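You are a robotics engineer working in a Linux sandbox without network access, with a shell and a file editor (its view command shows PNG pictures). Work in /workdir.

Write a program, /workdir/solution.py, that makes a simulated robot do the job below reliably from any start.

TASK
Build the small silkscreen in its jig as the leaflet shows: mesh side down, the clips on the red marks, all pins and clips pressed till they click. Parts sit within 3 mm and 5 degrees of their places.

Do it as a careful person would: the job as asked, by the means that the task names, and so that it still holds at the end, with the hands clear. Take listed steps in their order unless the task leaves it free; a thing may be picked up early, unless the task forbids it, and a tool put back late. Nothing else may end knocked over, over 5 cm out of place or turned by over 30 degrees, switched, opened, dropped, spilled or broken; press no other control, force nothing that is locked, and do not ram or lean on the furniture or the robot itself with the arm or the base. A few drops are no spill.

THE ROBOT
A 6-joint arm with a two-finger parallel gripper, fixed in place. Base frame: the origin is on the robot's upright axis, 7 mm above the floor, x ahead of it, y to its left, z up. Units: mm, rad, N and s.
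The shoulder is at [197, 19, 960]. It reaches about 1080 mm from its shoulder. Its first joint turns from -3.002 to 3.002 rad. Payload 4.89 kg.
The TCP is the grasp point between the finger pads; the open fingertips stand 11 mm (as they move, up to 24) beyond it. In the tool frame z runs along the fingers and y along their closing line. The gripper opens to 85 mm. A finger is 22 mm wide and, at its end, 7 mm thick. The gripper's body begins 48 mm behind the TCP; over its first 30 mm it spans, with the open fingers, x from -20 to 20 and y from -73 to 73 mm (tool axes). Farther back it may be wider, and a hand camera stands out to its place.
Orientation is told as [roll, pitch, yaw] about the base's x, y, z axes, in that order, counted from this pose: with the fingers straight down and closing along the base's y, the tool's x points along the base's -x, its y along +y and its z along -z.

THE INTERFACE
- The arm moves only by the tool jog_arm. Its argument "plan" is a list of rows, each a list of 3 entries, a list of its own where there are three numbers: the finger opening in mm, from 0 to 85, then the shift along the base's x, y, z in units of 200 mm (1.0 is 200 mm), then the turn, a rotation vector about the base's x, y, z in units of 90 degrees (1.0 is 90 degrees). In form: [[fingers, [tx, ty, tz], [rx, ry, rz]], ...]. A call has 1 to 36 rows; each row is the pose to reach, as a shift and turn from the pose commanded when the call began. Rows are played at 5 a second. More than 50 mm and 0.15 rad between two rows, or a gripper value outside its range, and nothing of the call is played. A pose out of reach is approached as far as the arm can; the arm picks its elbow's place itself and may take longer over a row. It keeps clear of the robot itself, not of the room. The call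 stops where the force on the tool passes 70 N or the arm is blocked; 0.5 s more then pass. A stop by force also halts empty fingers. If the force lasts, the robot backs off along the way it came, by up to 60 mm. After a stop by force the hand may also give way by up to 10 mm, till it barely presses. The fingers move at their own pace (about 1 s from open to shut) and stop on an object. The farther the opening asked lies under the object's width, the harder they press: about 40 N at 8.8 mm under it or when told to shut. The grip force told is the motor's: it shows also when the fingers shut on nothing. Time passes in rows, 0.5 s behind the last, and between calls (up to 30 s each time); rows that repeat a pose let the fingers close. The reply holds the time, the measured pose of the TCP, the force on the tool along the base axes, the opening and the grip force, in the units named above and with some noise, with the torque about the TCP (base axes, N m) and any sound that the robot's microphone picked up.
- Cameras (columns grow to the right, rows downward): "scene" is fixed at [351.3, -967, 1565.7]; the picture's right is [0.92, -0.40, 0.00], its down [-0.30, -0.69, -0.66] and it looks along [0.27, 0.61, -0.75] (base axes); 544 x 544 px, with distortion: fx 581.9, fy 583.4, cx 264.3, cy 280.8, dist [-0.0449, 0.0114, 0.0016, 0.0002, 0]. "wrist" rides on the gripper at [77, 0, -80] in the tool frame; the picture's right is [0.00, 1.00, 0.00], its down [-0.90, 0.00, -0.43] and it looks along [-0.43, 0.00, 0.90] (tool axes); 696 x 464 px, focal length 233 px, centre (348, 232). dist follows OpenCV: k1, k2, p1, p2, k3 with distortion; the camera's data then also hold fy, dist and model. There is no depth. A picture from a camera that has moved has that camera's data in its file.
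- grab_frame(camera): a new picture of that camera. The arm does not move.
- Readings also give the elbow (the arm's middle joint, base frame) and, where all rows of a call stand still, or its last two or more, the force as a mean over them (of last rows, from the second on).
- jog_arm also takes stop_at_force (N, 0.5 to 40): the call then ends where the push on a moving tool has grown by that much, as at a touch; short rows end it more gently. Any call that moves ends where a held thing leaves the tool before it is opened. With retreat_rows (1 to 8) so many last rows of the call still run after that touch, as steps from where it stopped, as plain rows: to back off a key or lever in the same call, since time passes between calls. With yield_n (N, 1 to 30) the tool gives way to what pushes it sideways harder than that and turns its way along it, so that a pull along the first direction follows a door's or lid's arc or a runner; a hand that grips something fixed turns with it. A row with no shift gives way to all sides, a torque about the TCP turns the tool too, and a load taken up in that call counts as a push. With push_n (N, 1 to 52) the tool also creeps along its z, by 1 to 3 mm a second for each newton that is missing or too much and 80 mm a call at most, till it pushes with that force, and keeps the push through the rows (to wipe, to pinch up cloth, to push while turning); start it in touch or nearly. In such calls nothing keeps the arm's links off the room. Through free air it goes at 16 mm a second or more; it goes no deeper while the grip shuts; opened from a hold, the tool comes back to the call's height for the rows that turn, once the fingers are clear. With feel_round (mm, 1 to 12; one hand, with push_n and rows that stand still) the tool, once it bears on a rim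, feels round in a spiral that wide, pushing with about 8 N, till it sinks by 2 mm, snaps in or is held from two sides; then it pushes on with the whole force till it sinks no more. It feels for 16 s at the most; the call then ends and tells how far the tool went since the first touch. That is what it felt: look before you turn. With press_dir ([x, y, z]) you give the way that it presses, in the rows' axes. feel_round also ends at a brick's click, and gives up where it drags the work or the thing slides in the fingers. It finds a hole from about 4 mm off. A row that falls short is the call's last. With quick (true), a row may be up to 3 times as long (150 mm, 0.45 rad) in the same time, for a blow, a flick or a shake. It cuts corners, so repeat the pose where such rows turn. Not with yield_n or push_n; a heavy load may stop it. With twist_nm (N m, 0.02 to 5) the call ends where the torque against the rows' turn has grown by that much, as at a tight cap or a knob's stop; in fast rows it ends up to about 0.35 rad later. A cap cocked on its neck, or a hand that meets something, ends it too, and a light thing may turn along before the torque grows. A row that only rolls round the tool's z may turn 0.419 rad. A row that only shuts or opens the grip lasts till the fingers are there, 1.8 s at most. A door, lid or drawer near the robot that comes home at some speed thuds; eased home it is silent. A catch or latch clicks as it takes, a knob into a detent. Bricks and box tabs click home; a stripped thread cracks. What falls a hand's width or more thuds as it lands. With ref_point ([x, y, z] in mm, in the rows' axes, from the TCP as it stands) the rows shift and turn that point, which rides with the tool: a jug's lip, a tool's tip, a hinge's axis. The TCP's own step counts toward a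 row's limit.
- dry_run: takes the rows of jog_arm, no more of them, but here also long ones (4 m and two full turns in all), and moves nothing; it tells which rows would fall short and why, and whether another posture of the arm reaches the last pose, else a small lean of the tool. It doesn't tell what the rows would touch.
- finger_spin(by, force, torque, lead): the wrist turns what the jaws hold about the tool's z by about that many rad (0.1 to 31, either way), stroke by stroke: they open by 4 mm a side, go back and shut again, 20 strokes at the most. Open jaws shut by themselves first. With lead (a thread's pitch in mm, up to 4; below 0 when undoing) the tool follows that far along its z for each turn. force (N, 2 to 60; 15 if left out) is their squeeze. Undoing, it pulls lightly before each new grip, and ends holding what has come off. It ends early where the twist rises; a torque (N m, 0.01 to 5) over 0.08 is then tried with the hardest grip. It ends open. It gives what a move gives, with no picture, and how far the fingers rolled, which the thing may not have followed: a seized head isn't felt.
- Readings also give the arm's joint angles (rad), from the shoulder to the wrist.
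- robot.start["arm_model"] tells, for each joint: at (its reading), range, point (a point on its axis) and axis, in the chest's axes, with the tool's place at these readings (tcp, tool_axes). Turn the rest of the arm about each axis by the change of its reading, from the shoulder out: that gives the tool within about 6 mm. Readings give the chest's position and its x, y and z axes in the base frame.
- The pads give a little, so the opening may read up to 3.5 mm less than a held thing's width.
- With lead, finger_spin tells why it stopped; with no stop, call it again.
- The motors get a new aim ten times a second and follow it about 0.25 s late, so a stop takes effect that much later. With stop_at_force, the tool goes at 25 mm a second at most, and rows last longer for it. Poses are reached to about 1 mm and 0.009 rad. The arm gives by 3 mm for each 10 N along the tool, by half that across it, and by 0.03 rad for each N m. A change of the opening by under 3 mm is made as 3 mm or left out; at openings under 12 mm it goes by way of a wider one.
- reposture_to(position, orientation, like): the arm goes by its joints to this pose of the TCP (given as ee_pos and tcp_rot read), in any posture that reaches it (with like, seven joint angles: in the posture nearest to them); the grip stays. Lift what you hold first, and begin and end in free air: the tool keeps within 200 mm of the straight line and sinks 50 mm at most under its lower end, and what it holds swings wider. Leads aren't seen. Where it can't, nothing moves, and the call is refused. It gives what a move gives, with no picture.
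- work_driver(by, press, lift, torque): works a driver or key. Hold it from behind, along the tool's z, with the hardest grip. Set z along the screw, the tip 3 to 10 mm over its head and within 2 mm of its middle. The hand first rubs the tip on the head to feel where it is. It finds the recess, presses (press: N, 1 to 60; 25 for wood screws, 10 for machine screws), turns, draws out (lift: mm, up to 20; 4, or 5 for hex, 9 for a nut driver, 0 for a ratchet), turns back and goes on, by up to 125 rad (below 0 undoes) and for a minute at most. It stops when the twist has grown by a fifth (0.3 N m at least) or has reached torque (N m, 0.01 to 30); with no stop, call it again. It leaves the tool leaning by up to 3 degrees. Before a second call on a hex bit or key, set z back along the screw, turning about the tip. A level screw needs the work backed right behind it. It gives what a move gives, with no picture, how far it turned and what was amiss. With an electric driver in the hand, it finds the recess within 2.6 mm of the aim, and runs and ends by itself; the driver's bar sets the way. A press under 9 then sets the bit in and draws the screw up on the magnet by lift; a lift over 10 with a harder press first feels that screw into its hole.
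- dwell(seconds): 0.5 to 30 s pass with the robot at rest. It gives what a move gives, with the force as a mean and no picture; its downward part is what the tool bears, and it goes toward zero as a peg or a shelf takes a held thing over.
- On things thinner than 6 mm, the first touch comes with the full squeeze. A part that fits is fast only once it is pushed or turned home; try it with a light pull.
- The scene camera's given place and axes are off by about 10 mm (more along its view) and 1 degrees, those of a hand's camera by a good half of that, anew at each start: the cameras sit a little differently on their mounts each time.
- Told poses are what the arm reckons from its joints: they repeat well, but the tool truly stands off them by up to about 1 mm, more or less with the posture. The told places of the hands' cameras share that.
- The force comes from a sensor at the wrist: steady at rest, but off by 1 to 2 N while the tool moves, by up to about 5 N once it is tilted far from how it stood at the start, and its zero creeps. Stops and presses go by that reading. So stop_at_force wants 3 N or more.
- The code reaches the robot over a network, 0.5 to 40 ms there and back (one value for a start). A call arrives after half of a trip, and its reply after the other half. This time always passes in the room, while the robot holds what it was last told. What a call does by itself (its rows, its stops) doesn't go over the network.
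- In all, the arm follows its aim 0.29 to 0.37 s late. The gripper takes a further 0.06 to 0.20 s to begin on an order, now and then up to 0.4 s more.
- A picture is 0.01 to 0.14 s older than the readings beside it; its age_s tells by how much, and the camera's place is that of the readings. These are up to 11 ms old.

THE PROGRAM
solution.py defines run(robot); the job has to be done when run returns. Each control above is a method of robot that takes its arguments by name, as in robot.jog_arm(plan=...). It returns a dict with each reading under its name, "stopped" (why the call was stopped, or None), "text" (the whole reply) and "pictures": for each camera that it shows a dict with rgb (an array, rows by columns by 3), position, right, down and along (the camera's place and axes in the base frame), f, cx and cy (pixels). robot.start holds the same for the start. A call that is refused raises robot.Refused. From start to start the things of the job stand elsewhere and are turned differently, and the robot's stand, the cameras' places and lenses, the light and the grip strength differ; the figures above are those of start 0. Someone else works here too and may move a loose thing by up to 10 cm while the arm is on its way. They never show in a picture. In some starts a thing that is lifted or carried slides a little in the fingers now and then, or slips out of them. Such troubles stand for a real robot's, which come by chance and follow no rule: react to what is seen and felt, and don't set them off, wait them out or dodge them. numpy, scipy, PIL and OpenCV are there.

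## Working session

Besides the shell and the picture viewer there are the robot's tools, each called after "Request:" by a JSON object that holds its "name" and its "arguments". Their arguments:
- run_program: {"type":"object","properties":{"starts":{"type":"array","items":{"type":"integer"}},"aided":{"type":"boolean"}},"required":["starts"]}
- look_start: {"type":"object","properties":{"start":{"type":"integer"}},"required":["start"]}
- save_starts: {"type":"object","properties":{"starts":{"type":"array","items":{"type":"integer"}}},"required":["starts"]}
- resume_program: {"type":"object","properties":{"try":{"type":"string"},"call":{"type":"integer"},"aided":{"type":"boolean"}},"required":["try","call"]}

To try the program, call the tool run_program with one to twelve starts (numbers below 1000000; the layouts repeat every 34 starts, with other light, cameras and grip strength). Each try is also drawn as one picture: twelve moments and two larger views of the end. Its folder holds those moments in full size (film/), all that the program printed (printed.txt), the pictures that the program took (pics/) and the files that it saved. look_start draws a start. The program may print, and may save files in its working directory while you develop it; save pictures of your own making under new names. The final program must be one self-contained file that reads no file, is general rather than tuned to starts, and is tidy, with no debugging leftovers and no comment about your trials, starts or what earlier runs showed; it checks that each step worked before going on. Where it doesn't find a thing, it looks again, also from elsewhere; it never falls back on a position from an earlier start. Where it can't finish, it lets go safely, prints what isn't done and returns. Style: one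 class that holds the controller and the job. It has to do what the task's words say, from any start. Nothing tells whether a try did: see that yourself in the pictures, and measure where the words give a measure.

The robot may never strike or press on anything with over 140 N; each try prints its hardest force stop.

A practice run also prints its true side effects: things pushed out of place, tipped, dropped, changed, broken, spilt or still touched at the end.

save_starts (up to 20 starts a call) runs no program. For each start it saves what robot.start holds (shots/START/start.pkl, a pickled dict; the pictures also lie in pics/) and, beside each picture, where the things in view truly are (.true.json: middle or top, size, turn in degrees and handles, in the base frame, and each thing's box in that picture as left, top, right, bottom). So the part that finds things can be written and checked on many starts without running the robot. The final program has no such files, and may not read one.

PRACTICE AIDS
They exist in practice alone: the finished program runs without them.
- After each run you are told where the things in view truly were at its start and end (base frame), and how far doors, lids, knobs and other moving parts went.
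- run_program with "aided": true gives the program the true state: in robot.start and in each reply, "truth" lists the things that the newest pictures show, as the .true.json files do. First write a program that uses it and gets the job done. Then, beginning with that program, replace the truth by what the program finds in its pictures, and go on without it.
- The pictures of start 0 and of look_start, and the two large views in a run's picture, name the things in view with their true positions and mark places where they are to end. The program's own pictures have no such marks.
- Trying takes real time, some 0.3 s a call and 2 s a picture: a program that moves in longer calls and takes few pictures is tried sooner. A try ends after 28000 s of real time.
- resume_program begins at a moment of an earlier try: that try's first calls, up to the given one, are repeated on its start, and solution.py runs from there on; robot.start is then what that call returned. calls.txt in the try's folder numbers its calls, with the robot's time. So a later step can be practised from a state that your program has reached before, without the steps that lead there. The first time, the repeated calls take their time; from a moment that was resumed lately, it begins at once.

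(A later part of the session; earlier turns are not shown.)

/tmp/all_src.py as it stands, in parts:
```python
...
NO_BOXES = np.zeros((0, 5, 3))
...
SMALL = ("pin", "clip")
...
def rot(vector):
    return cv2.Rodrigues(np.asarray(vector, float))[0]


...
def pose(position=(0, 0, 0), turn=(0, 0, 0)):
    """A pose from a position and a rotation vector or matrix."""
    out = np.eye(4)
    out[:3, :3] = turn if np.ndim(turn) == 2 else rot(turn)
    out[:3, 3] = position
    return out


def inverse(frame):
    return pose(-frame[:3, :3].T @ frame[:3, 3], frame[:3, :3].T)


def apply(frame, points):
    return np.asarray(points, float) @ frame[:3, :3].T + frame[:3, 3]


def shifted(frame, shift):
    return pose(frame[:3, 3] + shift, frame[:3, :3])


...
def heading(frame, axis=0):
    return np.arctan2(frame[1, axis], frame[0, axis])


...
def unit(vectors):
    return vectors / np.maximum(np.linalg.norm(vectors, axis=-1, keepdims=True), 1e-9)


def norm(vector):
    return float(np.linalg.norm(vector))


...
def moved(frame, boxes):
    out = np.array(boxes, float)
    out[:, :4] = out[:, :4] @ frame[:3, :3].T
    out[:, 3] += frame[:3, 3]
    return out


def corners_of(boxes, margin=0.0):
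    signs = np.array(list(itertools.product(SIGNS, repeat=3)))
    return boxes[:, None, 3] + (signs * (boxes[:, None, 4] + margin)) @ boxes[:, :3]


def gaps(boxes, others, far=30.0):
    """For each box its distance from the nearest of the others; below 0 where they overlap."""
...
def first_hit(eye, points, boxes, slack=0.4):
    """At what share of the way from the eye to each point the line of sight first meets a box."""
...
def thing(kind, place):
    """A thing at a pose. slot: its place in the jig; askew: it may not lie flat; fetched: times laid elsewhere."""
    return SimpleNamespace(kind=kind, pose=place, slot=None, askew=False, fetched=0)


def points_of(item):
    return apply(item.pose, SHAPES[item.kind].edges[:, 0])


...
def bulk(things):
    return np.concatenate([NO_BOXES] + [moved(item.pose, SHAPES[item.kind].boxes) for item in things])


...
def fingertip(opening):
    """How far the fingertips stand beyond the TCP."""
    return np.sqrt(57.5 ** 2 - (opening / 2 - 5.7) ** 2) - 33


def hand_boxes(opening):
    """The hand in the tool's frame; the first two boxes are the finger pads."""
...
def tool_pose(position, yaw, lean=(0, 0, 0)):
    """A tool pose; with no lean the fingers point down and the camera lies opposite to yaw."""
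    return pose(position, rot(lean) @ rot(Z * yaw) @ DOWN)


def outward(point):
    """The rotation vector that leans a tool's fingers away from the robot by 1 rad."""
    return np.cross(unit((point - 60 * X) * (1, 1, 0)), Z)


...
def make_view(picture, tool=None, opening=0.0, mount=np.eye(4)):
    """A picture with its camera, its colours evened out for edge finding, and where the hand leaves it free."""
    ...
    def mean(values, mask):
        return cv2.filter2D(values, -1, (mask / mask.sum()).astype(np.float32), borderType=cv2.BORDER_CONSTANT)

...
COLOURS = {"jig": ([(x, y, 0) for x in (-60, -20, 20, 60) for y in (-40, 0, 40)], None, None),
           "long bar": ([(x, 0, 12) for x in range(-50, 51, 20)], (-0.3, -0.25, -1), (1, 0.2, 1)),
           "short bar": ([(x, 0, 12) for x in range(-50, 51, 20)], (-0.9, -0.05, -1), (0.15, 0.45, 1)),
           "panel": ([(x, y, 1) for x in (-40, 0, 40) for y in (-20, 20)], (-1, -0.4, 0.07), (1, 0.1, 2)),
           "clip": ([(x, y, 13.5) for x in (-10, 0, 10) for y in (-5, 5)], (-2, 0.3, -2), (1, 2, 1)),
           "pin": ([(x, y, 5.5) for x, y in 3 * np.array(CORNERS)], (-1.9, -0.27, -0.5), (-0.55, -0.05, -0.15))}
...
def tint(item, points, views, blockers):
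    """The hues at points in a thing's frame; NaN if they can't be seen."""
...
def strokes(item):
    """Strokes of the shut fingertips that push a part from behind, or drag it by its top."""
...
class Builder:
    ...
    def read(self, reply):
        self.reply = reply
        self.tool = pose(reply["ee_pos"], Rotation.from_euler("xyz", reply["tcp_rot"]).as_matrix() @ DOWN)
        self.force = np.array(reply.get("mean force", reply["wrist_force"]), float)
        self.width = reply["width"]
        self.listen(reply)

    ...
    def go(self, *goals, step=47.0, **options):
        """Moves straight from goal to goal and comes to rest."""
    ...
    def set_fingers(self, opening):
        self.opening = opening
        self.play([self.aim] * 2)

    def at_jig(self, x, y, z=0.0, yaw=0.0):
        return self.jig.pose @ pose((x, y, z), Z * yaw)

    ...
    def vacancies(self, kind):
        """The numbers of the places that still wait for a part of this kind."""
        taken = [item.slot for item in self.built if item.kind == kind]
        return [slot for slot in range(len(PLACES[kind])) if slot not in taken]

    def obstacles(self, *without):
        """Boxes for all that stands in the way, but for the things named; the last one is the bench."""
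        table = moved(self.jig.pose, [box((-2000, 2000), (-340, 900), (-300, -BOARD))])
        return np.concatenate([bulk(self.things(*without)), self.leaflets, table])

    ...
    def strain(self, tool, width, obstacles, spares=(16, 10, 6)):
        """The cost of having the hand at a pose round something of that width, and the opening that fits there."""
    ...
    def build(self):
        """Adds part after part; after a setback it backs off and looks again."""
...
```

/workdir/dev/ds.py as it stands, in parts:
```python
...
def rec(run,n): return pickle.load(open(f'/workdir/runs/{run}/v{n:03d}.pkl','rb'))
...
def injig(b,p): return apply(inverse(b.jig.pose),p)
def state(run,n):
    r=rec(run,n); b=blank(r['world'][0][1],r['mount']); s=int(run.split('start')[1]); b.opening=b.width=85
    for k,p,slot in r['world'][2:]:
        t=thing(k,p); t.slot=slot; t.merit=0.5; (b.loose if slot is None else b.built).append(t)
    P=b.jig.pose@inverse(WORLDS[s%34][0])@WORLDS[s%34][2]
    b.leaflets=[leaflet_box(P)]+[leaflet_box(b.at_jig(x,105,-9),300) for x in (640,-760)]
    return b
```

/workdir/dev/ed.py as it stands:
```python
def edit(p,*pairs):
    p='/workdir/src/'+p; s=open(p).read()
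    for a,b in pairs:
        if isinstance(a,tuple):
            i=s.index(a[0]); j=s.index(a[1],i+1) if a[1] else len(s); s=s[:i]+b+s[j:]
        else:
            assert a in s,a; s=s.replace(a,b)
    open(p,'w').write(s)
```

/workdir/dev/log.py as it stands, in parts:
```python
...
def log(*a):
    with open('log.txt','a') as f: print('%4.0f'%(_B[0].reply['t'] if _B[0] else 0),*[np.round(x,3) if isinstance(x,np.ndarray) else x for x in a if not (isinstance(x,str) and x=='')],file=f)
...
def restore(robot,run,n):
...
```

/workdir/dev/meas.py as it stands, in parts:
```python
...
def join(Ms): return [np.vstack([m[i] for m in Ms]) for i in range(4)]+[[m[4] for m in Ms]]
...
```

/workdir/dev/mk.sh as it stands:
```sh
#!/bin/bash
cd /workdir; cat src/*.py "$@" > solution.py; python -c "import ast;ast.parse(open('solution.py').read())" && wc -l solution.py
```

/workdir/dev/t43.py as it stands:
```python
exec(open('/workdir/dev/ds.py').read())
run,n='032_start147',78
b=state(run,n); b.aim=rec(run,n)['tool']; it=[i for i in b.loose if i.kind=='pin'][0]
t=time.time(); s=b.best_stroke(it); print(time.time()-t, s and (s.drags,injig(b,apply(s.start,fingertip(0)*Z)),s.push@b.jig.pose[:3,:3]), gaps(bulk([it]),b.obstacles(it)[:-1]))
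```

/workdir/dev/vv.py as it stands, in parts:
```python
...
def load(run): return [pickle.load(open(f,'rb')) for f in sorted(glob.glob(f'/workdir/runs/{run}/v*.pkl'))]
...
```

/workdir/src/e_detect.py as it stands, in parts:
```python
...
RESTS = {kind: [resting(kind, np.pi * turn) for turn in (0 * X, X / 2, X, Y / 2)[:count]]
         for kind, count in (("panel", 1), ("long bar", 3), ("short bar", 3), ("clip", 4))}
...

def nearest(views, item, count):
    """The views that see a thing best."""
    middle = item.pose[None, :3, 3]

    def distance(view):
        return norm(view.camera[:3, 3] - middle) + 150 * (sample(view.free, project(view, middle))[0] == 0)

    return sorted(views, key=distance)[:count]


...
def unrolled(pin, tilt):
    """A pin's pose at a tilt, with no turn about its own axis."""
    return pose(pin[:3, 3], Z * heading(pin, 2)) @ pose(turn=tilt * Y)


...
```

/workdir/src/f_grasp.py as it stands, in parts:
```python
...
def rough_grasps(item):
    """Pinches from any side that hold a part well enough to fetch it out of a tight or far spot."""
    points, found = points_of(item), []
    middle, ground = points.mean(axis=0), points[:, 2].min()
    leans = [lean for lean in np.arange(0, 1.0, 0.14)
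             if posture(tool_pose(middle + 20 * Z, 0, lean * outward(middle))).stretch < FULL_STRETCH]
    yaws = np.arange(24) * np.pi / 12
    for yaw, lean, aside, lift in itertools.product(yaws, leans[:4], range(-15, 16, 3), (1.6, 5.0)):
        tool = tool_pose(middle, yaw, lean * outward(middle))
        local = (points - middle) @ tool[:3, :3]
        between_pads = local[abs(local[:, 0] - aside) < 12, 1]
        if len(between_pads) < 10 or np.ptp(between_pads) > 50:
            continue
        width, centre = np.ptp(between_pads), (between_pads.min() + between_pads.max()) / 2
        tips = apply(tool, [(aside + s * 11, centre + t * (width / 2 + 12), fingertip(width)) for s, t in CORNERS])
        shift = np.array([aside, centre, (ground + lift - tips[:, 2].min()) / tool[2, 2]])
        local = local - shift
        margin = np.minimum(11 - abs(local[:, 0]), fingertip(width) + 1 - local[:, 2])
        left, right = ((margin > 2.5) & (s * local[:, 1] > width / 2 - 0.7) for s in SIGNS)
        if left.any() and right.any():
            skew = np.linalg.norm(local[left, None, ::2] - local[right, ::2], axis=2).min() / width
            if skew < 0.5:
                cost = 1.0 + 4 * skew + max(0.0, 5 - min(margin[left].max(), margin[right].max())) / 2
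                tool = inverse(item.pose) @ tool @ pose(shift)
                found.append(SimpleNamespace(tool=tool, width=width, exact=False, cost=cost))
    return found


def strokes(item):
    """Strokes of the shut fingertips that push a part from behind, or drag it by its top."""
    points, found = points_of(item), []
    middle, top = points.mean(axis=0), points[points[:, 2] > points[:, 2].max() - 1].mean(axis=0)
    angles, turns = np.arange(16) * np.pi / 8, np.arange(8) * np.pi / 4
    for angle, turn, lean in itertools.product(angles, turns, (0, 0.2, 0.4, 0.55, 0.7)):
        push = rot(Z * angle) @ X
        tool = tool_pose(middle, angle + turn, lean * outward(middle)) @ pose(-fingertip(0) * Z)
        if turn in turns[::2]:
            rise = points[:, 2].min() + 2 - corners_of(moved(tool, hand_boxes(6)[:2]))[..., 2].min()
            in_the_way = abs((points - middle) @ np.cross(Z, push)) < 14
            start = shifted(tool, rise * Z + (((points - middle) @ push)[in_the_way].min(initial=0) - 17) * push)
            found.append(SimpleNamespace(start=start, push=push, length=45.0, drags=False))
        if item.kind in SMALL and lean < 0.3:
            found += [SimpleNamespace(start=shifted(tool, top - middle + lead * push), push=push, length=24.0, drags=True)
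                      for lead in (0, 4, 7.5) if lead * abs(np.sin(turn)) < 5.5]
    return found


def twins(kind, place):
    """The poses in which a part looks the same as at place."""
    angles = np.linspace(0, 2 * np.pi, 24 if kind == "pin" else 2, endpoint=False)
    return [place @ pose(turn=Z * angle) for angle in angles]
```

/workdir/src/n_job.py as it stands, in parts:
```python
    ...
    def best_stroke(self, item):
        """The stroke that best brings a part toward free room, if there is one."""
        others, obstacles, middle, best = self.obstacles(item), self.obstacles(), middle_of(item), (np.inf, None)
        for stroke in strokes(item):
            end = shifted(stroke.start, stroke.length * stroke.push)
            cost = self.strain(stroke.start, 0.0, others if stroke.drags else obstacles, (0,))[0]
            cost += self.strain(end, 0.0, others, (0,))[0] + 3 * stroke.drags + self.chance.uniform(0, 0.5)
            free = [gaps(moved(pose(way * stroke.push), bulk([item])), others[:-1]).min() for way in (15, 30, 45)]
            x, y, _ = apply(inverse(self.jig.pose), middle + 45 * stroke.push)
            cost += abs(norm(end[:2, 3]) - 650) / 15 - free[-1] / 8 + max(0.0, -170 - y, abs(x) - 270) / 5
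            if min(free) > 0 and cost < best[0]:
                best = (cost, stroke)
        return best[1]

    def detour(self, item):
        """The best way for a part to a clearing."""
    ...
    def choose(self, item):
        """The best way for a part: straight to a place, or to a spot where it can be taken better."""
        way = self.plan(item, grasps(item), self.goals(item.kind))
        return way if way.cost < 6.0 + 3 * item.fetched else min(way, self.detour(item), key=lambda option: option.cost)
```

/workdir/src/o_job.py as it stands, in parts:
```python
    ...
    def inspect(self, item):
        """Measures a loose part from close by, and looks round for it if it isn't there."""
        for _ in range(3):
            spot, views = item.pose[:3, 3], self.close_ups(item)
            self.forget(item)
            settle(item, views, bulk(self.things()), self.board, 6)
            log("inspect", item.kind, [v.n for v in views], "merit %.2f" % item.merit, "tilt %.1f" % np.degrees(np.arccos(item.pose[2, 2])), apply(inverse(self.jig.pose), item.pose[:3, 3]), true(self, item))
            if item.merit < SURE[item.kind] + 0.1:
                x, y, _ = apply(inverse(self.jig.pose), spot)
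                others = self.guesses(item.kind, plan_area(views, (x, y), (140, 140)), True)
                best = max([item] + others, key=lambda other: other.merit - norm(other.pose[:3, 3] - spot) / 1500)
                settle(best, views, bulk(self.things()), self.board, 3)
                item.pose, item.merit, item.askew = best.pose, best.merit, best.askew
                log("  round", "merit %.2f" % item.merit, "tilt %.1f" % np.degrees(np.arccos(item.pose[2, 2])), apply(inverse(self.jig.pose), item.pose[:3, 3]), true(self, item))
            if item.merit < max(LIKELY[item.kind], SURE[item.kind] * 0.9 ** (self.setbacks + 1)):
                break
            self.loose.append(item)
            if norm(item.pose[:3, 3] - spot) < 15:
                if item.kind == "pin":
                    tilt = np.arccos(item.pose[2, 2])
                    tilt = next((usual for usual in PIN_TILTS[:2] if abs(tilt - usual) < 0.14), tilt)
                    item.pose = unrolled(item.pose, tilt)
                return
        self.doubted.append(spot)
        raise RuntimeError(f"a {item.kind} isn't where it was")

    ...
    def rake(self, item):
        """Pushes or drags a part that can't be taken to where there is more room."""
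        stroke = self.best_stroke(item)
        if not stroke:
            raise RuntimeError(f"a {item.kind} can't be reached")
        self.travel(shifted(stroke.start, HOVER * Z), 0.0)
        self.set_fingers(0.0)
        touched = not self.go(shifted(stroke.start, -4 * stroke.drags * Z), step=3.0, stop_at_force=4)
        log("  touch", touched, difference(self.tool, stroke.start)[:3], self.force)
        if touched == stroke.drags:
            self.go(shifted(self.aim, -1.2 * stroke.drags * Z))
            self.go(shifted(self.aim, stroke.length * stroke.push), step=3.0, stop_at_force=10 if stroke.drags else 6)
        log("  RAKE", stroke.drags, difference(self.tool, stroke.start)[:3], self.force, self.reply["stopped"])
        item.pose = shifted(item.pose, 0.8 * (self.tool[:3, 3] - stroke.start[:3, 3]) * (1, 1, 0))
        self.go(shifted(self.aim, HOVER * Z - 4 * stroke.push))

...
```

```bash
cd /workdir && cat >> dev/t43.py <<'EOF'
O=b.obstacles(it); R=[]
for s in strokes(it):
    if s.drags:
        free=gaps(moved(s.start,np.concatenate([hand_boxes(0)[:2],hand_boxes(0)])),O)-np.repeat([0,1,5],[4,10,3])
        f=[gaps(moved(pose(way*s.push),bulk([it])),O[:-1]).min() for way in (15,30,45)]
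        R.append((free.min(),free.argmin(),min(f),injig(b,apply(s.start,fingertip(0)*Z)),s.push@b.jig.pose[:3,:3],b.strain(s.start,0.0,O,(0,))[0]))
R.sort(key=lambda r:-r[0])
for r in R[:8]: print(r)
print(injig(b,it.pose[:3,3]),[injig(b,o.pose[:3,3]) for o in b.built])
EOF
python dev/t43.py
```

```text
1.9355149269104004 None [-0.78   3.539]
(np.float64(4.658423308407379), np.int64(0), np.float64(-0.7804582539588676), array([-62.937,  44.484,  14.874]), array([ 0.78 , -0.626, -0.   ]), np.float64(1.358034851319603))
(np.float64(4.658423308407379), np.int64(1), np.float64(-0.7804582539588676), array([-62.937,  44.484,  14.874]), array([ 0.78 , -0.626, -0.   ]), np.float64(1.564924793243306))
(np.float64(3.8438102896665605), np.int64(9), np.float64(-0.7804702571395641), array([-65.178,  42.602,  14.874]), array([ 0.481, -0.877, -0.   ]), np.float64(1.362100722255277))
(np.float64(3.8438102896665605), np.int64(4), np.float64(-0.7804702571395641), array([-65.178,  42.602,  14.874]), array([ 0.481, -0.877, -0.   ]), np.float64(1.362100722255277))
(np.float64(2.873561152870252), np.int64(4), np.float64(-0.7804582539588676), array([-62.937,  44.484,  14.874]), array([ 0.78 , -0.626, -0.   ]), np.float64(1.5448107460538325))
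(np.float64(2.873561152870252), np.int64(9), np.float64(-0.7804582539588676), array([-62.937,  44.484,  14.874]), array([ 0.78 , -0.626, -0.   ]), np.float64(1.7432867284579858))
(np.float64(2.873558418207736), np.int64(4), np.float64(-0.7804702571395641), array([-65.178,  42.602,  14.874]), array([ 0.481, -0.877, -0.   ]), np.float64(1.5448117728651096))
(np.float64(2.873558418207736), np.int64(9), np.float64(-0.7804702571395641), array([-65.178,  42.602,  14.874]), array([ 0.481, -0.877, -0.   ]), np.float64(1.5448117728651096))
[-63.083  48.624   7.038] [array([ 0.351, 68.73 , -0.   ]), array([  0.027, -68.882,   0.   ]), array([-93.732,  -0.736,  -0.   ]), array([94.928,  0.249,  0.   ]), array([ 94.876, -68.751,  20.   ]), array([-93.829, -69.736,  20.   ]), array([-93.636,  68.264,  20.   ])]
```

```bash
cd /workdir && python - <<'EOF'
exec(open('/workdir/dev/ed.py').read())
edit('n_job.py',
('''        for stroke in strokes(item):
''','''        walls = others[corners_of(others)[..., 2].max(axis=1) > points_of(item)[:, 2].min() + 2.5]
        for stroke in strokes(item):
'''),
('bulk([item])), others[:-1]).min() for way','bulk([item])), walls).min() for way'))
EOF
python dev/t43.py | head -1
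cat > dev/x11.py <<'EOF'
def run(robot):
    b=restore(robot,'032_start147',78); b.board=tint(b.jig,COLOURS['jig'][0],[make_view(r['pic'],r['tool'],r['width'],b.mount) for r in (_pk.load(open(f'/workdir/runs/032_start147/v{k:03d}.pkl','rb')) for k in range(5,16))],NO_BOXES)
    b.undone=lambda: ['pin' for _ in b.vacancies('pin')]
    b.build()
EOF
dev/mk.sh dev/log.py dev/x11.py
```

```text
1.8754346370697021 (True, array([-65.178,  42.602,  14.874]), array([ 0.481, -0.877, -0.   ])) [-0.78   3.539]
1678 solution.py
```

Request:
{"name": "resume_program", "arguments": {"try": "032_start147", "call": 271, "aided": true}}

```text
start 147: the program ran to its end; ended at 842 s after 177 calls; force stops 0; side effects: none; picture: runs/033_start147/film.png
truly, at the start (base frame, mm): long frame bar middle [560.0, -506.0, 745.0], turned -6.0 degrees; short frame bar middle [312.0, -354.0, 745.0], turned 112.0 degrees; long frame bar middle [606.0, -429.0, 745.0], turned 169.0 degrees; short frame bar middle [418.0, -430.0, 745.0], turned -96.0 degrees; yellow mesh panel middle [515.0, -926.0, 745.0], turned 97.0 degrees; corner pin middle [610.0, -371.0, 742.0], turned -90.0 degrees; corner pin middle [316.0, -818.0, 743.0], turned -132.0 degrees; corner pin middle [326.0, -759.0, 742.0], turned 137.0 degrees; corner pin middle [459.0, -391.0, 742.0], turned 1.0 degrees; red frame clip middle [308.0, -692.0, 742.0], turned 129.0 degrees; red frame clip middle [311.0, -947.0, 742.0], turned 90.0 degrees; red frame clip middle [414.0, -625.0, 742.0], turned -152.0 degrees; red frame clip middle [412.0, -764.0, 742.0], turned -176.0 degrees
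truly, at the end (base frame, mm): long frame bar middle [604.0, -677.0, 754.0], turned -96.0 degrees; short frame bar middle [525.0, -763.0, 754.0], turned -6.0 degrees; long frame bar middle [466.0, -662.0, 754.0], turned 84.0 degrees; short frame bar middle [545.0, -576.0, 754.0], turned -6.0 degrees; yellow mesh panel middle [515.0, -926.0, 745.0], turned 97.0 degrees; corner pin middle [614.0, -584.0, 760.0], turned 33.0 degrees; corner pin middle [593.0, -771.0, 760.0], turned -123.0 degrees; corner pin middle [456.0, -756.0, 760.0], turned 174.0 degrees; corner pin middle [477.0, -569.0, 760.0], turned 131.0 degrees; red frame clip middle [308.0, -692.0, 742.0], turned 129.0 degrees; red frame clip middle [311.0, -947.0, 742.0], turned 90.0 degrees; red frame clip middle [414.0, -625.0, 742.0], turned -152.0 degrees; red frame clip middle [412.0, -764.0, 742.0], turned -176.0 degrees; silkscreen leaflet middle [778.0, -696.0, 868.0], turned -96.0 degrees; worn rubber middle [502.0, -1059.0, 739.0], turned -6.0 degrees
The silkscreen is built.
```

```bash
cd /workdir && cut -c1-170 runs/033_start147/log.txt | sed 's/  */ /g' | grep -v "hover\|sits"
```

```text
 494 inspect pin [0, 1] merit 0.49 tilt 86.5 [-63.16 48.49 6.96] T [ 0.7 -0.3 1.5] tilt 92/87
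 505 touch True [-0.01 -0.01 0.09] [0.3 0. 0.9]
 509 RAKE True [-21.82 -9.21 -0.71] [ 0.6 0.1 -0.1] None
 520 inspect pin [2, 3] merit 0.01 tilt 108.1 [-55.55 32.38 9.75] T [16. 3.2 -2.6] tilt 92/108
 520 round merit 0.60 tilt 94.6 [-61.77 47.09 8.12] T [ 0.2 -1.1 -0.2] tilt 92/95
 532 inspect pin [4, 5] merit 0.56 tilt 85.9 [-61.32 47.39 5.23] T [-0.1 -0.6 3.2] tilt 92/86
 532 TROUBLE a pin can't be reached None [-63.17 30.46 67.52]
 601 hole 0 [21, 22] merit 0.05 [ 2.98 -0.93 0.69 -0.1 -0.04]
 601 found pa 0.91 cl 0.77 cl 0.75 cl 0.68 cl 0.66 pi 0.51 missing [] 6 20
 611 inspect pin [23, 24] merit 0.43 tilt 93.4 [-61.17 48.01 8.48] T [-1.2 -0.3 -0.5] tilt 92/93
 611 round merit 0.55 tilt 85.7 [-61.38 47.58 5.13] T [-0.3 -0.6 3.3] tilt 92/86
 611 TROUBLE a pin can't be reached None [-59.83 64.13 67.32]
 682 hole 0 [40, 41] merit 0.17 [ 0.73 -0.16 18.3 0.17 0.03]
 682 found pa 0.89 cl 0.69 cl 0.69 cl 0.55 cl 0.53 pi 0.60 missing [] 25 39
 691 inspect pin [42, 43] merit 0.43 tilt 92.2 [-61.49 48.03 8.26] T [-1.3 -0.6 -0.2] tilt 92/92
 691 round merit 0.41 tilt 92.0 [-61.49 48.05 8.12] T [-1.3 -0.6 -0. ] tilt 92/92
 711 touch True [ 0.33 -0.31 -1.28] [ 0.3 -0.5 0.8]
 714 RAKE True [-22.07 -9.41 -2.58] [ 0.8 0.7 -0.3] None
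 723 inspect pin [44, 45] merit 0.06 tilt 74.1 [-56.16 32.75 8.41] T [ 9.2 0.9 -0.2] tilt 76/74
 723 round merit 0.66 tilt 81.0 [-57.98 42.13 7.62] T [0. 0.2 0.1] tilt 76/81
 723 way cost 13.0 slot None lean 0/0 cam low 37 47 ROUGH
 740 shut short -0.2 30.1 40.9
 748 put (0, 0) short 0.3 [0.1 0.8 3.7]
 758 inspect pin [47, 48] merit 0.60 tilt 77.0 [-279.97 -45.43 -1.36] T [ 0.3 -0.3 0.4] tilt 76/77
 758 way cost 3.5 slot 0 lean 48/28 cam high 32 32
 772 shut short 0.3 15.7 40.5
 778 in hand 50 [ 0. -0. -0.21] 0.00 sure 0.77 w 15.7 T [-0. 0.3 -0.1] tilt 1/0
 783 yield 8 [0. 0.16 5.56] True
 785 yield 14 [0. 0.16 4.46] False
 787 yield 20 [-0.4 0.76 -0.84] False
 787 put (0, 0) short -0.8 [1.3 0.1 5.9]
 801 press 21 N touch 6.7 end [-0.34 0.78 0.09] [-2.07 3.2 ] lean 0.2 snap
 842 DONE
```

```bash
cd /workdir && python - <<'EOF'
exec(open('/workdir/dev/ed.py').read())
edit('f_grasp.py',
(('def strokes(item','def twins'),'''def strokes(item, push):
    """Strokes of the shut fingertips that move a part along push: from behind it, or dragging it by its top."""
    points, found = points_of(item), []
    middle, top = points.mean(axis=0), points[points[:, 2] > points[:, 2].max() - 1].mean(axis=0)
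    in_the_way = abs((points - middle) @ np.cross(Z, push)) < 14
    behind = (((points - middle) @ push)[in_the_way].min(initial=0) - 17) * push
    rolling = 8 * norm(np.cross(push, item.pose[:3, 2])) * (item.kind == "pin")
    for turn, lean in itertools.product(range(16), (0, 0.2, 0.4, 0.55, 0.7)):
        yaw = np.arctan2(push[1], push[0]) + turn * np.pi / 8
        tool = tool_pose(middle, yaw, lean * outward(middle)) @ pose(-fingertip(0) * Z)
        if turn % 4 == 0:
            rise = points[:, 2].min() + 2 - corners_of(moved(tool, hand_boxes(6)[:2]))[..., 2].min()
            found.append(SimpleNamespace(start=shifted(tool, behind + rise * Z), way=45 * push, drags=False, cost=0.0))
        for x, y in itertools.product((0, 6, -6), (0, 3.5, -3.5)) if item.kind in SMALL and lean < 0.3 else []:
            lead = tool[:3, :3] @ (x, y, 0)
            start, cost = shifted(tool, top - middle + lead), 4 + rolling + (norm(lead) + lead @ push / 2) / 5
            found.append(SimpleNamespace(start=start, way=30 * push, drags=True, cost=cost))
    return found


'''))
edit('n_job.py',
(('        for stroke in strokes(item):','        return best[1]\n\n    def detour'),'''        for push in (rot(Z * angle) @ X for angle in np.arange(16) * np.pi / 8):
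            free = [gaps(moved(pose(way * push), bulk([item])), walls).min() for way in (15, 30, 45)]
            end = middle + 45 * push
            x, y, _ = apply(inverse(self.jig.pose), end)
            outcome = abs(norm(end[:2]) - 650) / 15 - free[-1] / 8 + max(0.0, -170 - y, abs(x) - 270) / 5
            for stroke in strokes(item, push) if min(free) > 0 else []:
                cost = outcome + stroke.cost + self.chance.uniform(0, 0.5)
                for way, around in ((0, others if stroke.drags else obstacles), (stroke.way, others)):
                    if cost < best[0]:
                        cost += self.strain(shifted(stroke.start, way), 0.0, around, (0,))[0]
                if cost < best[0]:
                    best = (cost, stroke)
'''))
edit('e_detect.py',
('''def nearest(views''','''def unsunk(item, obstacles):
    """A part's pose, raised if its lowest point would lie a little inside an obstacle."""
    lowest = min(points_of(item), key=lambda point: point[2])
    return shifted(item.pose, 6 * max(0.0, 1 - first_hit(lowest + 6 * Z, lowest[None], obstacles)[0]) * Z)


def nearest(views'''))
edit('o_job.py',
('''-1.2 * stroke.drags''','''-2 * stroke.drags'''),
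('''stroke.length * stroke.push''','''stroke.way'''),
('''4 * stroke.push''','''0.1 * stroke.way'''),
('''                    item.pose = unrolled(item.pose, tilt)
''','''                    item.pose = unrolled(item.pose, tilt)
                if item.askew:
                    item.pose = unsunk(item, self.obstacles(item))
'''))
EOF
cat > dev/t43.py <<'EOF'
exec(open('/workdir/dev/ds.py').read())
def job(a):
    run,n,kind,x,y,yaw,rest=a
    b=state(run,n); b.aim=rec(run,n)['tool']; b.loose=[i for i in b.loose if i.kind!='pin']
    it=thing(kind,b.at_jig(0,0,0,yaw)@RESTS[kind][rest]); p=injig(b,points_of(it))
    it.pose=b.at_jig(x*(82.7-(x*p[:,0]).max()),y*(57.7-(y*p[:,1]).max()),0,yaw)@RESTS[kind][rest]; b.loose.append(it); out=f'{a[2:]}'
    for k in range(3):
        w=b.choose(it); out+=' way %.1f'%w.cost
        if w.cost<np.inf: break
        b.setbacks+=1; t=time.time(); s=b.best_stroke(it)
        if not s: out+=' NONE'; continue
        out+=f' {s.drags} {(s.way@b.jig.pose[:3,:3]).round()[:2]} {time.time()-t:.0f}s'; ax=unit(it.pose[:3,2]*(1,1,0))
        it.pose=shifted(it.pose,0.8*(s.way if kind!='pin' or not s.drags else 0.4*s.way+0.6*ax*(ax@s.way)))
    return out
A=[('032_start147',78,'pin',x,y,yaw,0) for x,y in ((-1,1),(1,1),(1,-1)) for yaw in (0,0.8,1.57,3.14)]+[('032_start147',78,'clip',x,y,yaw,r) for x,y,yaw,r in ((1,1,0,0),(-1,-1,0.5,0),(1,-1,0,1),(-1,1,1.57,2),(0,1,0,0),(0,1,1.57,2))]+[('032_start147',78,'pin',0,1,0,0),('032_start147',78,'pin',1,1,0,1)]
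with Pool(2) as p: print('\n'.join(p.map(job,A,1)))
EOF
timeout 560 python dev/t43.py; dev/mk.sh dev/log.py dev/x11.py
```

```text
('pin', -1, 1, 0, 0) way inf True [ 23. -19.] 1s way inf True [ 23. -19.] 1s way 7.6
('pin', -1, 1, 0.8, 0) way inf True [  3. -30.] 1s way 9.5
('pin', -1, 1, 1.57, 0) way inf NONE way inf True [  3. -30.] 1s way 9.0
('pin', -1, 1, 3.14, 0) way inf True [ 23. -19.] 1s way 9.1
('pin', 1, 1, 0, 0) way inf True [-26. -14.] 1s way 8.8
('pin', 1, 1, 0.8, 0) way inf True [-19. -23.] 1s way 7.0
('pin', 1, 1, 1.57, 0) way inf True [ -8. -29.] 1s way 9.0
('pin', 1, 1, 3.14, 0) way inf True [-26. -14.] 1s way 8.9
('pin', 1, -1, 0, 0) way inf True [-29.   8.] 1s way 8.1
('pin', 1, -1, 0.8, 0) way inf True [-23.  19.] 1s way inf True [-29.   8.] 1s way 7.5
('pin', 1, -1, 1.57, 0) way inf True [-14.  26.] 1s way 9.6
('pin', 1, -1, 3.14, 0) way inf True [-29.   8.] 1s way 8.5
('clip', 1, 1, 0, 0) way inf True [-19. -23.] 1s way 6.7
('clip', -1, -1, 0.5, 0) way inf True [19. 23.] 1s way 2.4
('clip', 1, -1, 0, 1) way inf True [-23.  19.] 1s way 7.1
('clip', -1, 1, 1.57, 2) way inf True [ 14. -26.] 1s way 27.9
('clip', 0, 1, 0, 0) way 0.9
('clip', 0, 1, 1.57, 2) way 22.5
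('pin', 0, 1, 0, 0) way 8.3
('pin', 1, 1, 0, 1) way inf True [-19. -23.] 1s way 8.7
1690 solution.py
```

Request:
{"name": "resume_program", "arguments": {"try": "032_start147", "call": 271, "aided": true}}

```text
start 147: the program ran to its end; ended at 680 s after 98 calls; force stops 0; side effects: none; picture: runs/034_start147/film.png
truly, at the start (base frame, mm): long frame bar middle [560.0, -506.0, 745.0], turned -6.0 degrees; short frame bar middle [312.0, -354.0, 745.0], turned 112.0 degrees; long frame bar middle [606.0, -429.0, 745.0], turned 169.0 degrees; short frame bar middle [418.0, -430.0, 745.0], turned -96.0 degrees; yellow mesh panel middle [515.0, -926.0, 745.0], turned 97.0 degrees; corner pin middle [610.0, -371.0, 742.0], turned -90.0 degrees; corner pin middle [316.0, -818.0, 743.0], turned -132.0 degrees; corner pin middle [326.0, -759.0, 742.0], turned 137.0 degrees; corner pin middle [459.0, -391.0, 742.0], turned 1.0 degrees; red frame clip middle [308.0, -692.0, 742.0], turned 129.0 degrees; red frame clip middle [311.0, -947.0, 742.0], turned 90.0 degrees; red frame clip middle [414.0, -625.0, 742.0], turned -152.0 degrees; red frame clip middle [412.0, -764.0, 742.0], turned -176.0 degrees
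truly, at the end (base frame, mm): long frame bar middle [604.0, -677.0, 754.0], turned -96.0 degrees; short frame bar middle [525.0, -763.0, 754.0], turned -6.0 degrees; long frame bar middle [467.0, -662.0, 754.0], turned 84.0 degrees; short frame bar middle [546.0, -576.0, 754.0], turned -6.0 degrees; yellow mesh panel middle [515.0, -926.0, 745.0], turned 97.0 degrees; corner pin middle [614.0, -584.0, 760.0], turned 33.0 degrees; corner pin middle [593.0, -771.0, 760.0], turned -73.0 degrees; corner pin middle [456.0, -756.0, 760.0], turned 174.0 degrees; corner pin middle [477.0, -569.0, 760.0], turned 131.0 degrees; red frame clip middle [308.0, -692.0, 742.0], turned 129.0 degrees; red frame clip middle [311.0, -947.0, 742.0], turned 90.0 degrees; red frame clip middle [414.0, -625.0, 742.0], turned -152.0 degrees; red frame clip middle [412.0, -764.0, 742.0], turned -176.0 degrees; silkscreen leaflet middle [778.0, -696.0, 868.0], turned -96.0 degrees; worn rubber middle [502.0, -1059.0, 739.0], turned -6.0 degrees
The silkscreen is built.
```

```bash
cd /workdir && cut -c1-170 runs/034_start147/log.txt | sed 's/  */ /g' | grep -v "hover\|sits"
```

```text
 494 inspect pin [0, 1] merit 0.50 tilt 86.8 [-63.07 48.5 6.89] T [ 0.7 -0.2 1.5] tilt 92/87
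 504 touch True [ 0.18 -0.73 0.48] [ 0.1 -0.1 0.6]
 506 RAKE True [-2.42 -6.03 0.48] [-0.7 -1.4 2. ] stopped in row 4: the force on the tool changed by as much as was asked; the commanded pose now lies on the row's li
 516 inspect pin [2, 3] merit 0.51 tilt 87.6 [-62.84 48.74 7.27] T [ 0.7 -0. 1.1] tilt 91/88
 527 touch True [ 0.45 -0.3 0.19] [ 0.2 -0.3 0.4]
 530 RAKE True [-5.75 -5.4 0.99] [ 0.7 -0.3 -0.4] stopped in row 6: the force on the tool changed by as much as was asked; the commanded pose now lies on the row's li
 540 inspect pin [4, 5] merit 0.60 tilt 88.5 [-62.22 46.07 7.34] T [ 1.2 -0.6 1. ] tilt 92/88
 550 touch True [ 0.13 -0.96 0.32] [ 0.3 -0.9 0.7]
 553 RAKE True [-6.97 -7.26 1.02] [ 0.3 -0.3 0.1] stopped in row 7: the force on the tool changed by as much as was asked; the commanded pose now lies on the row's li
 563 inspect pin [6, 7] merit 0.21 tilt 108.4 [-58. 41.95 9.87] T [ 3.4 3.7 -2.8] tilt 92/108
 563 round merit 0.58 tilt 89.2 [-62.03 43.72 7.1 ] T [0.5 0.3 1.2] tilt 92/89
 563 way cost 13.0 slot None lean 24/19 cam low 14 24 ROUGH
 578 shut short 0.5 6.8 40.1
 587 put (0, 0) short 0.6 [ 0.3 -0.2 4.1]
 598 inspect pin [9, 10] merit 0.54 tilt 76.8 [-282.47 -44.9 -1.36] T [ 0.5 -0.5 0.4] tilt 76/77
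 598 way cost 3.1 slot 0 lean 48/28 cam high 32 32
 612 shut short 0.4 15.7 40.9
 618 in hand 12 [-0. 0. -0.3] 0.00 sure 0.73 w 15.7 T [ 0.6 -0.2 -1.1] tilt 1/0
 623 yield 8 [-0.01 0.63 5.96] True
 626 yield 14 [-0.01 0.73 0.76] False
 626 put (0, 0) short 0.8 [0.2 0. 0.9]
 639 press 19 N touch 7.1 end [0.16 0.58 0.09] [ 0.15 -0.34] lean 0.2 snap
 680 DONE
```

```bash
cd /workdir && cat > dev/x12.py <<'EOF'
def run(robot):
    b=restore(robot,'032_start147',78); J=inverse(b.jig.pose); b.loose=[i for i in b.loose if i.kind!='pin']
    def truth():
        T=robot.grab_frame(camera='wrist').get('truth'); T=T.get('things') or sum([v if isinstance(v,list) else v.get('things',[]) for v in T.values()],[]) if isinstance(T,dict) else T
        c=[t for t in T if t['name']=='corner pin' and t['tilt']>40 and abs(apply(J,t['centre'])[0])<85]
        return c and (apply(J,c[0]['centre']).round(1),c[0]['tilt'],c[0]['yaw'])
    for pre,way,lead in ((1.0,(15,0,0),(3,-4,0)),(2.0,(15,0,0),(0,-4,0)),(3.5,(15,0,0),(0,-4,0)),(1.5,(0,-20,0),(0,-2,0))):
        t=truth(); log('TRUE',t); top=b.at_jig(t[0][0]-9,t[0][1],16.2)[:3,3]+b.jig.pose[:3,:3]@lead
        tool=tool_pose(top,heading(b.jig.pose)+np.pi)@pose(-fingertip(0)*Z)
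        b.opening=0.0; b.go(shifted(tool,30*Z)); b.set_fingers(0.0)
        b.go(shifted(tool,-4*Z),step=3.0,stop_at_force=4); log('touch',apply(J,b.tool[:3,3]),b.force)
        b.go(shifted(b.aim,-pre*Z)); log('pre',pre,apply(J,b.tool[:3,3]),J[:3,:3]@b.force)
        for k in range(4):
            b.go(shifted(b.aim,b.jig.pose[:3,:3]@way/4),step=3.0,stop_at_force=30); log('  ',apply(J,b.tool[:3,3]),J[:3,:3]@b.force,truth())
        b.go(shifted(b.aim,40*Z))
    log('TRUE',truth())
EOF
dev/mk.sh dev/log.py dev/x12.py
```

```text
1702 solution.py
```

Request:
{"name": "resume_program", "arguments": {"try": "032_start147", "call": 271, "aided": true}}

```text
start 147: the program ran to its end; ended at 544 s after 58 calls; force stops 0; side effects: none; picture: runs/035_start147/film.png
truly, at the start (base frame, mm): long frame bar middle [560.0, -506.0, 745.0], turned -6.0 degrees; short frame bar middle [312.0, -354.0, 745.0], turned 112.0 degrees; long frame bar middle [606.0, -429.0, 745.0], turned 169.0 degrees; short frame bar middle [418.0, -430.0, 745.0], turned -96.0 degrees; yellow mesh panel middle [515.0, -926.0, 745.0], turned 97.0 degrees; corner pin middle [610.0, -371.0, 742.0], turned -90.0 degrees; corner pin middle [316.0, -818.0, 743.0], turned -132.0 degrees; corner pin middle [326.0, -759.0, 742.0], turned 137.0 degrees; corner pin middle [459.0, -391.0, 742.0], turned 1.0 degrees; red frame clip middle [308.0, -692.0, 742.0], turned 129.0 degrees; red frame clip middle [311.0, -947.0, 742.0], turned 90.0 degrees; red frame clip middle [414.0, -625.0, 742.0], turned -152.0 degrees; red frame clip middle [412.0, -764.0, 742.0], turned -176.0 degrees
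truly, at the end (base frame, mm): long frame bar middle [604.0, -678.0, 754.0], turned -96.0 degrees; short frame bar middle [525.0, -763.0, 754.0], turned -6.0 degrees; long frame bar middle [466.0, -662.0, 754.0], turned 84.0 degrees; short frame bar middle [545.0, -576.0, 754.0], turned -6.0 degrees; yellow mesh panel middle [515.0, -926.0, 745.0], turned 97.0 degrees; corner pin middle [614.0, -584.0, 760.0], turned 34.0 degrees; corner pin middle [583.0, -619.0, 751.0], turned 27.0 degrees; corner pin middle [456.0, -756.0, 760.0], turned 174.0 degrees; corner pin middle [477.0, -569.0, 760.0], turned 131.0 degrees; red frame clip middle [308.0, -692.0, 742.0], turned 129.0 degrees; red frame clip middle [311.0, -947.0, 742.0], turned 90.0 degrees; red frame clip middle [414.0, -625.0, 742.0], turned -152.0 degrees; red frame clip middle [412.0, -764.0, 742.0], turned -176.0 degrees; silkscreen leaflet middle [778.0, -696.0, 868.0], turned -96.0 degrees; framed glass middle [679.0, -228.0, 741.0], turned -6.0 degrees
```

```bash
cd /workdir && cut -c1-170 runs/035_start147/log.txt | sed 's/  */ /g'
```

```text
 486 TRUE (array([-59.5, 48.9, 8.2]), 92, 173.0)
 499 touch [-65.23 44.62 39.52] [0.3 0.5 2. ]
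 500 pre 1.0 [-65.13 44.63 39.42] [0.29 0.13 3.3 ]
 502 [-61.6 45.43 39.62] [-1.71 0.01 3. ] (array([-57.5, 49.1, 8.2]), 88, 165.0)
 503 [-58.54 45.06 40.02] [-2.48 -0.27 4.5 ] (array([-57.5, 49.1, 7.2]), 85, 160.0)
 504 [-55.18 44.72 40.72] [-2.94 0.18 6.6 ] (array([-56.5, 49.2, 7.2]), 76, 144.0)
 506 [-50.27 44.86 39.82] [-2.39 -0.26 4.5 ] (array([-56.5, 49.2, 7.2]), 76, 145.0)
 507 TRUE (array([-56.5, 49.2, 7.2]), 76, 144.0)
 512 touch [-65.77 45.87 41.22] [-0.1 -0.5 1.2]
 513 pre 2.0 [-66. 46.15 41.02] [-0.99 -0.11 4. ]
 514 [-63.26 45.95 41.22] [-2.97 0.48 4.6 ] (array([-56.5, 49.2, 7.2]), 76, 144.0)
 516 [-58.84 46.03 41.32] [-3.94 1.08 5.1 ] (array([-56.5, 49.2, 7.2]), 76, 144.0)
 517 [-54.57 45.59 40.62] [-2.34 0.25 5.5 ] (array([-56.5, 49.2, 7.2]), 76, 144.0)
 518 [-50.7 46.02 40.02] [-0.99 0.8 2.4 ] (array([-56.5, 49.2, 7.2]), 76, 144.0)
 519 TRUE (array([-56.5, 49.2, 7.2]), 76, 144.0)
 524 touch [-65.49 45.2 41.32] [-0.1 0.1 0.7]
 525 pre 3.5 [-65.85 45.66 41.02] [-2.87 -0.42 7.6 ]
 527 [-63.27 46.05 41.42] [-5.71 0.68 8.4 ] (array([-56.5, 49.2, 7.2]), 76, 146.0)
 528 [-59.55 46.05 41.12] [-5.95 0.15 7.8 ] (array([-56.5, 49.2, 7.2]), 76, 145.0)
 529 [-54.65 45.38 40.62] [-4.01 -0.14 8.1 ] (array([-56.5, 49.2, 7.2]), 76, 144.0)
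 530 [-51.23 45.36 40.12] [-2.96 0.38 5.7 ] (array([-56.5, 49.2, 7.2]), 76, 144.0)
 532 TRUE (array([-56.5, 49.2, 7.2]), 76, 144.0)
 537 touch [-65.83 47.38 41.22] [ 0.5 -0.2 0.8]
 538 pre 1.5 [-66.06 47.65 41.12] [-1.28 0.66 4.1 ]
 539 [-65.71 42.56 41.32] [-2.32 0.95 3.9 ] (array([-56.3, 47.2, 7.2]), 76, 122.0)
 540 [-65.98 37.7 40.72] [-1.4 -0.05 4.3 ] (array([-56. , 45.2, 7.2]), 77, 66.0)
 542 [-65.5 32.42 39.72] [0.02 0.71 0.7 ] (array([-55.8, 43.2, 7.2]), 78, 27.0)
 543 [-65.17 26.72 39.62] [-0.12 1.09 0. ] (array([-55.7, 42.2, 7.2]), 76, 27.0)
 544 TRUE (array([-55.7, 42.2, 7.2]), 76, 27.0)
```

```bash
cd /workdir && python - <<'EOF'
exec(open('/workdir/dev/ed.py').read())
edit('f_grasp.py',
('''    rolling = 8 * norm(np.cross(push, item.pose[:3, 2])) * (item.kind == "pin")
''','''    skid = 12 * abs(push @ item.pose[:3, 2]) if item.kind == "pin" else 6.0
'''),
('4 + rolling +','3 + skid +'),('way=30 * push','way=22 * push'),('range(-15, 16, 3)','range(-21, 22, 3)'),
('or dragging it by its top."""','or rolling it by its top."""'))
edit('o_job.py',('-2 * stroke.drags','-1.5 * stroke.drags'),('10 if stroke.drags else 6','20 if stroke.drags else 6'),
('''        item.pose = shifted(item.pose, 0.8 * (self.tool[:3, 3] - stroke.start[:3, 3]) * (1, 1, 0))
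''','''        gone = (self.tool[:3, 3] - stroke.start[:3, 3]) * (1, 1, 0)
        item.pose = shifted(item.pose, (0.3 if stroke.drags else 0.8) * gone)
'''))
EOF
sed -i "s/0.4\*s.way+0.6\*ax\*(ax@s.way)/0.35*(s.way-ax*(ax@s.way))/" dev/t43.py; timeout 560 python dev/t43.py | grep pin; dev/mk.sh dev/log.py dev/x11.py
```

```text
('pin', -1, 1, 0, 0) way inf True [  2. -22.] 0s way inf True [  2. -22.] 0s way 10.1
('pin', -1, 1, 0.8, 0) way inf True [ 17. -14.] 1s way inf True [ 17. -14.] 1s way 9.7
('pin', -1, 1, 1.57, 0) way inf NONE way inf True [21. -6.] 1s way inf True [21. -6.] 1s
('pin', -1, 1, 3.14, 0) way inf True [  2. -22.] 0s way inf True [  2. -22.] 1s way 10.3
('pin', 1, 1, 0, 0) way inf True [ -6. -21.] 1s way inf True [ -6. -21.] 1s way inf True [ -6. -21.] 1s
('pin', 1, 1, 0.8, 0) way 10.1
('pin', 1, 1, 1.57, 0) way inf True [-22.  -2.] 0s way inf True [-22.  -2.] 1s way 10.5
('pin', 1, 1, 3.14, 0) way inf True [ -6. -21.] 1s way inf True [ -6. -21.] 1s way 9.8
('pin', 1, -1, 0, 0) way inf True [-2. 22.] 1s way inf True [-2. 22.] 1s way inf True [-2. 22.] 1s
('pin', 1, -1, 0.8, 0) way inf True [-17.  14.] 1s way inf True [-17.  14.] 1s way 11.1
('pin', 1, -1, 1.57, 0) way inf True [-21.   6.] 1s way inf True [-21.   6.] 1s way 9.7
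('pin', 1, -1, 3.14, 0) way inf True [-2. 22.] 1s way inf True [-2. 22.] 1s way inf True [-2. 22.] 1s
('pin', 0, 1, 0, 0) way 8.3
('pin', 1, 1, 0, 1) way inf True [-14. -17.] 1s way inf True [-14. -17.] 1s way inf True [-14. -17.] 1s
1691 solution.py
```

Request:
{"name": "resume_program", "arguments": {"try": "032_start147", "call": 271, "aided": true}}

```text
start 147: the program ran to its end; ended at 641 s after 79 calls; force stops 0; side effects: none; picture: runs/036_start147/film.png
truly, at the start (base frame, mm): long frame bar middle [560.0, -506.0, 745.0], turned -6.0 degrees; short frame bar middle [312.0, -354.0, 745.0], turned 112.0 degrees; long frame bar middle [606.0, -429.0, 745.0], turned 169.0 degrees; short frame bar middle [418.0, -430.0, 745.0], turned -96.0 degrees; yellow mesh panel middle [515.0, -926.0, 745.0], turned 97.0 degrees; corner pin middle [610.0, -371.0, 742.0], turned -90.0 degrees; corner pin middle [316.0, -818.0, 743.0], turned -132.0 degrees; corner pin middle [326.0, -759.0, 742.0], turned 137.0 degrees; corner pin middle [459.0, -391.0, 742.0], turned 1.0 degrees; red frame clip middle [308.0, -692.0, 742.0], turned 129.0 degrees; red frame clip middle [311.0, -947.0, 742.0], turned 90.0 degrees; red frame clip middle [414.0, -625.0, 742.0], turned -152.0 degrees; red frame clip middle [412.0, -764.0, 742.0], turned -176.0 degrees
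truly, at the end (base frame, mm): long frame bar middle [603.0, -677.0, 754.0], turned -96.0 degrees; short frame bar middle [525.0, -763.0, 754.0], turned -6.0 degrees; long frame bar middle [466.0, -662.0, 754.0], turned 84.0 degrees; short frame bar middle [545.0, -576.0, 754.0], turned -6.0 degrees; yellow mesh panel middle [515.0, -926.0, 745.0], turned 97.0 degrees; corner pin middle [614.0, -584.0, 760.0], turned 33.0 degrees; corner pin middle [593.0, -771.0, 760.0], turned -92.0 degrees; corner pin middle [456.0, -756.0, 760.0], turned 174.0 degrees; corner pin middle [476.0, -569.0, 760.0], turned 131.0 degrees; red frame clip middle [308.0, -692.0, 742.0], turned 129.0 degrees; red frame clip middle [311.0, -947.0, 742.0], turned 90.0 degrees; red frame clip middle [414.0, -625.0, 742.0], turned -152.0 degrees; red frame clip middle [412.0, -764.0, 742.0], turned -176.0 degrees; silkscreen leaflet middle [778.0, -696.0, 868.0], turned -96.0 degrees; worn rubber middle [502.0, -1059.0, 739.0], turned -6.0 degrees
The silkscreen is built.
```

```bash
cd /workdir && cut -c1-170 runs/036_start147/log.txt | sed 's/  */ /g' | grep -v "hover\|sits"
```

```text
 494 inspect pin [0, 1] merit 0.51 tilt 86.8 [-63.05 48.56 6.92] T [ 0.7 -0.2 1.5] tilt 92/87
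 503 touch True [ 0.52 -0.6 0.44] [ 0.4 -0.3 1. ]
 507 RAKE True [-21.68 -0.2 -0.96] [ 0.3 -0.6 -0.2] None
 517 inspect pin [2, 3] merit 0.52 tilt 89.1 [-63.32 41.21 7.19] T [ 0.8 -0.2 1.1] tilt 91/89
 517 way cost 11.1 slot None lean 24/18 cam high 14 18 ROUGH
 531 shut short -0.3 7.6 41.0
 545 put (0, 0) short 1.0 [ 1. -1.4 0.5]
 562 inspect pin [5, 6] merit 0.63 tilt 76.7 [-283.87 -44.37 -1.54] T [-0.2 0.2 0.6] tilt 76/77
 562 way cost 3.1 slot 0 lean 48/28 cam high 32 32
 571 shut short -0.0 15.7 41.0
 577 in hand 8 [-0. 0. -0.24] 0.00 sure 0.83 w 15.7 T [-0.3 0.6 -0.1] tilt 0/0
 582 yield 8 [-0.17 0.04 5.62] True
 584 yield 14 [0.13 0.64 4.32] False
 586 yield 20 [-0.07 0.54 -0.68] False
 586 put (0, 0) short -0.7 [-0.1 1.4 6.3]
 601 press 22 N touch 6.6 end [-0.04 0.08 0.09] [ 0.34 -0.52] lean 0.2 snap
 641 DONE
```

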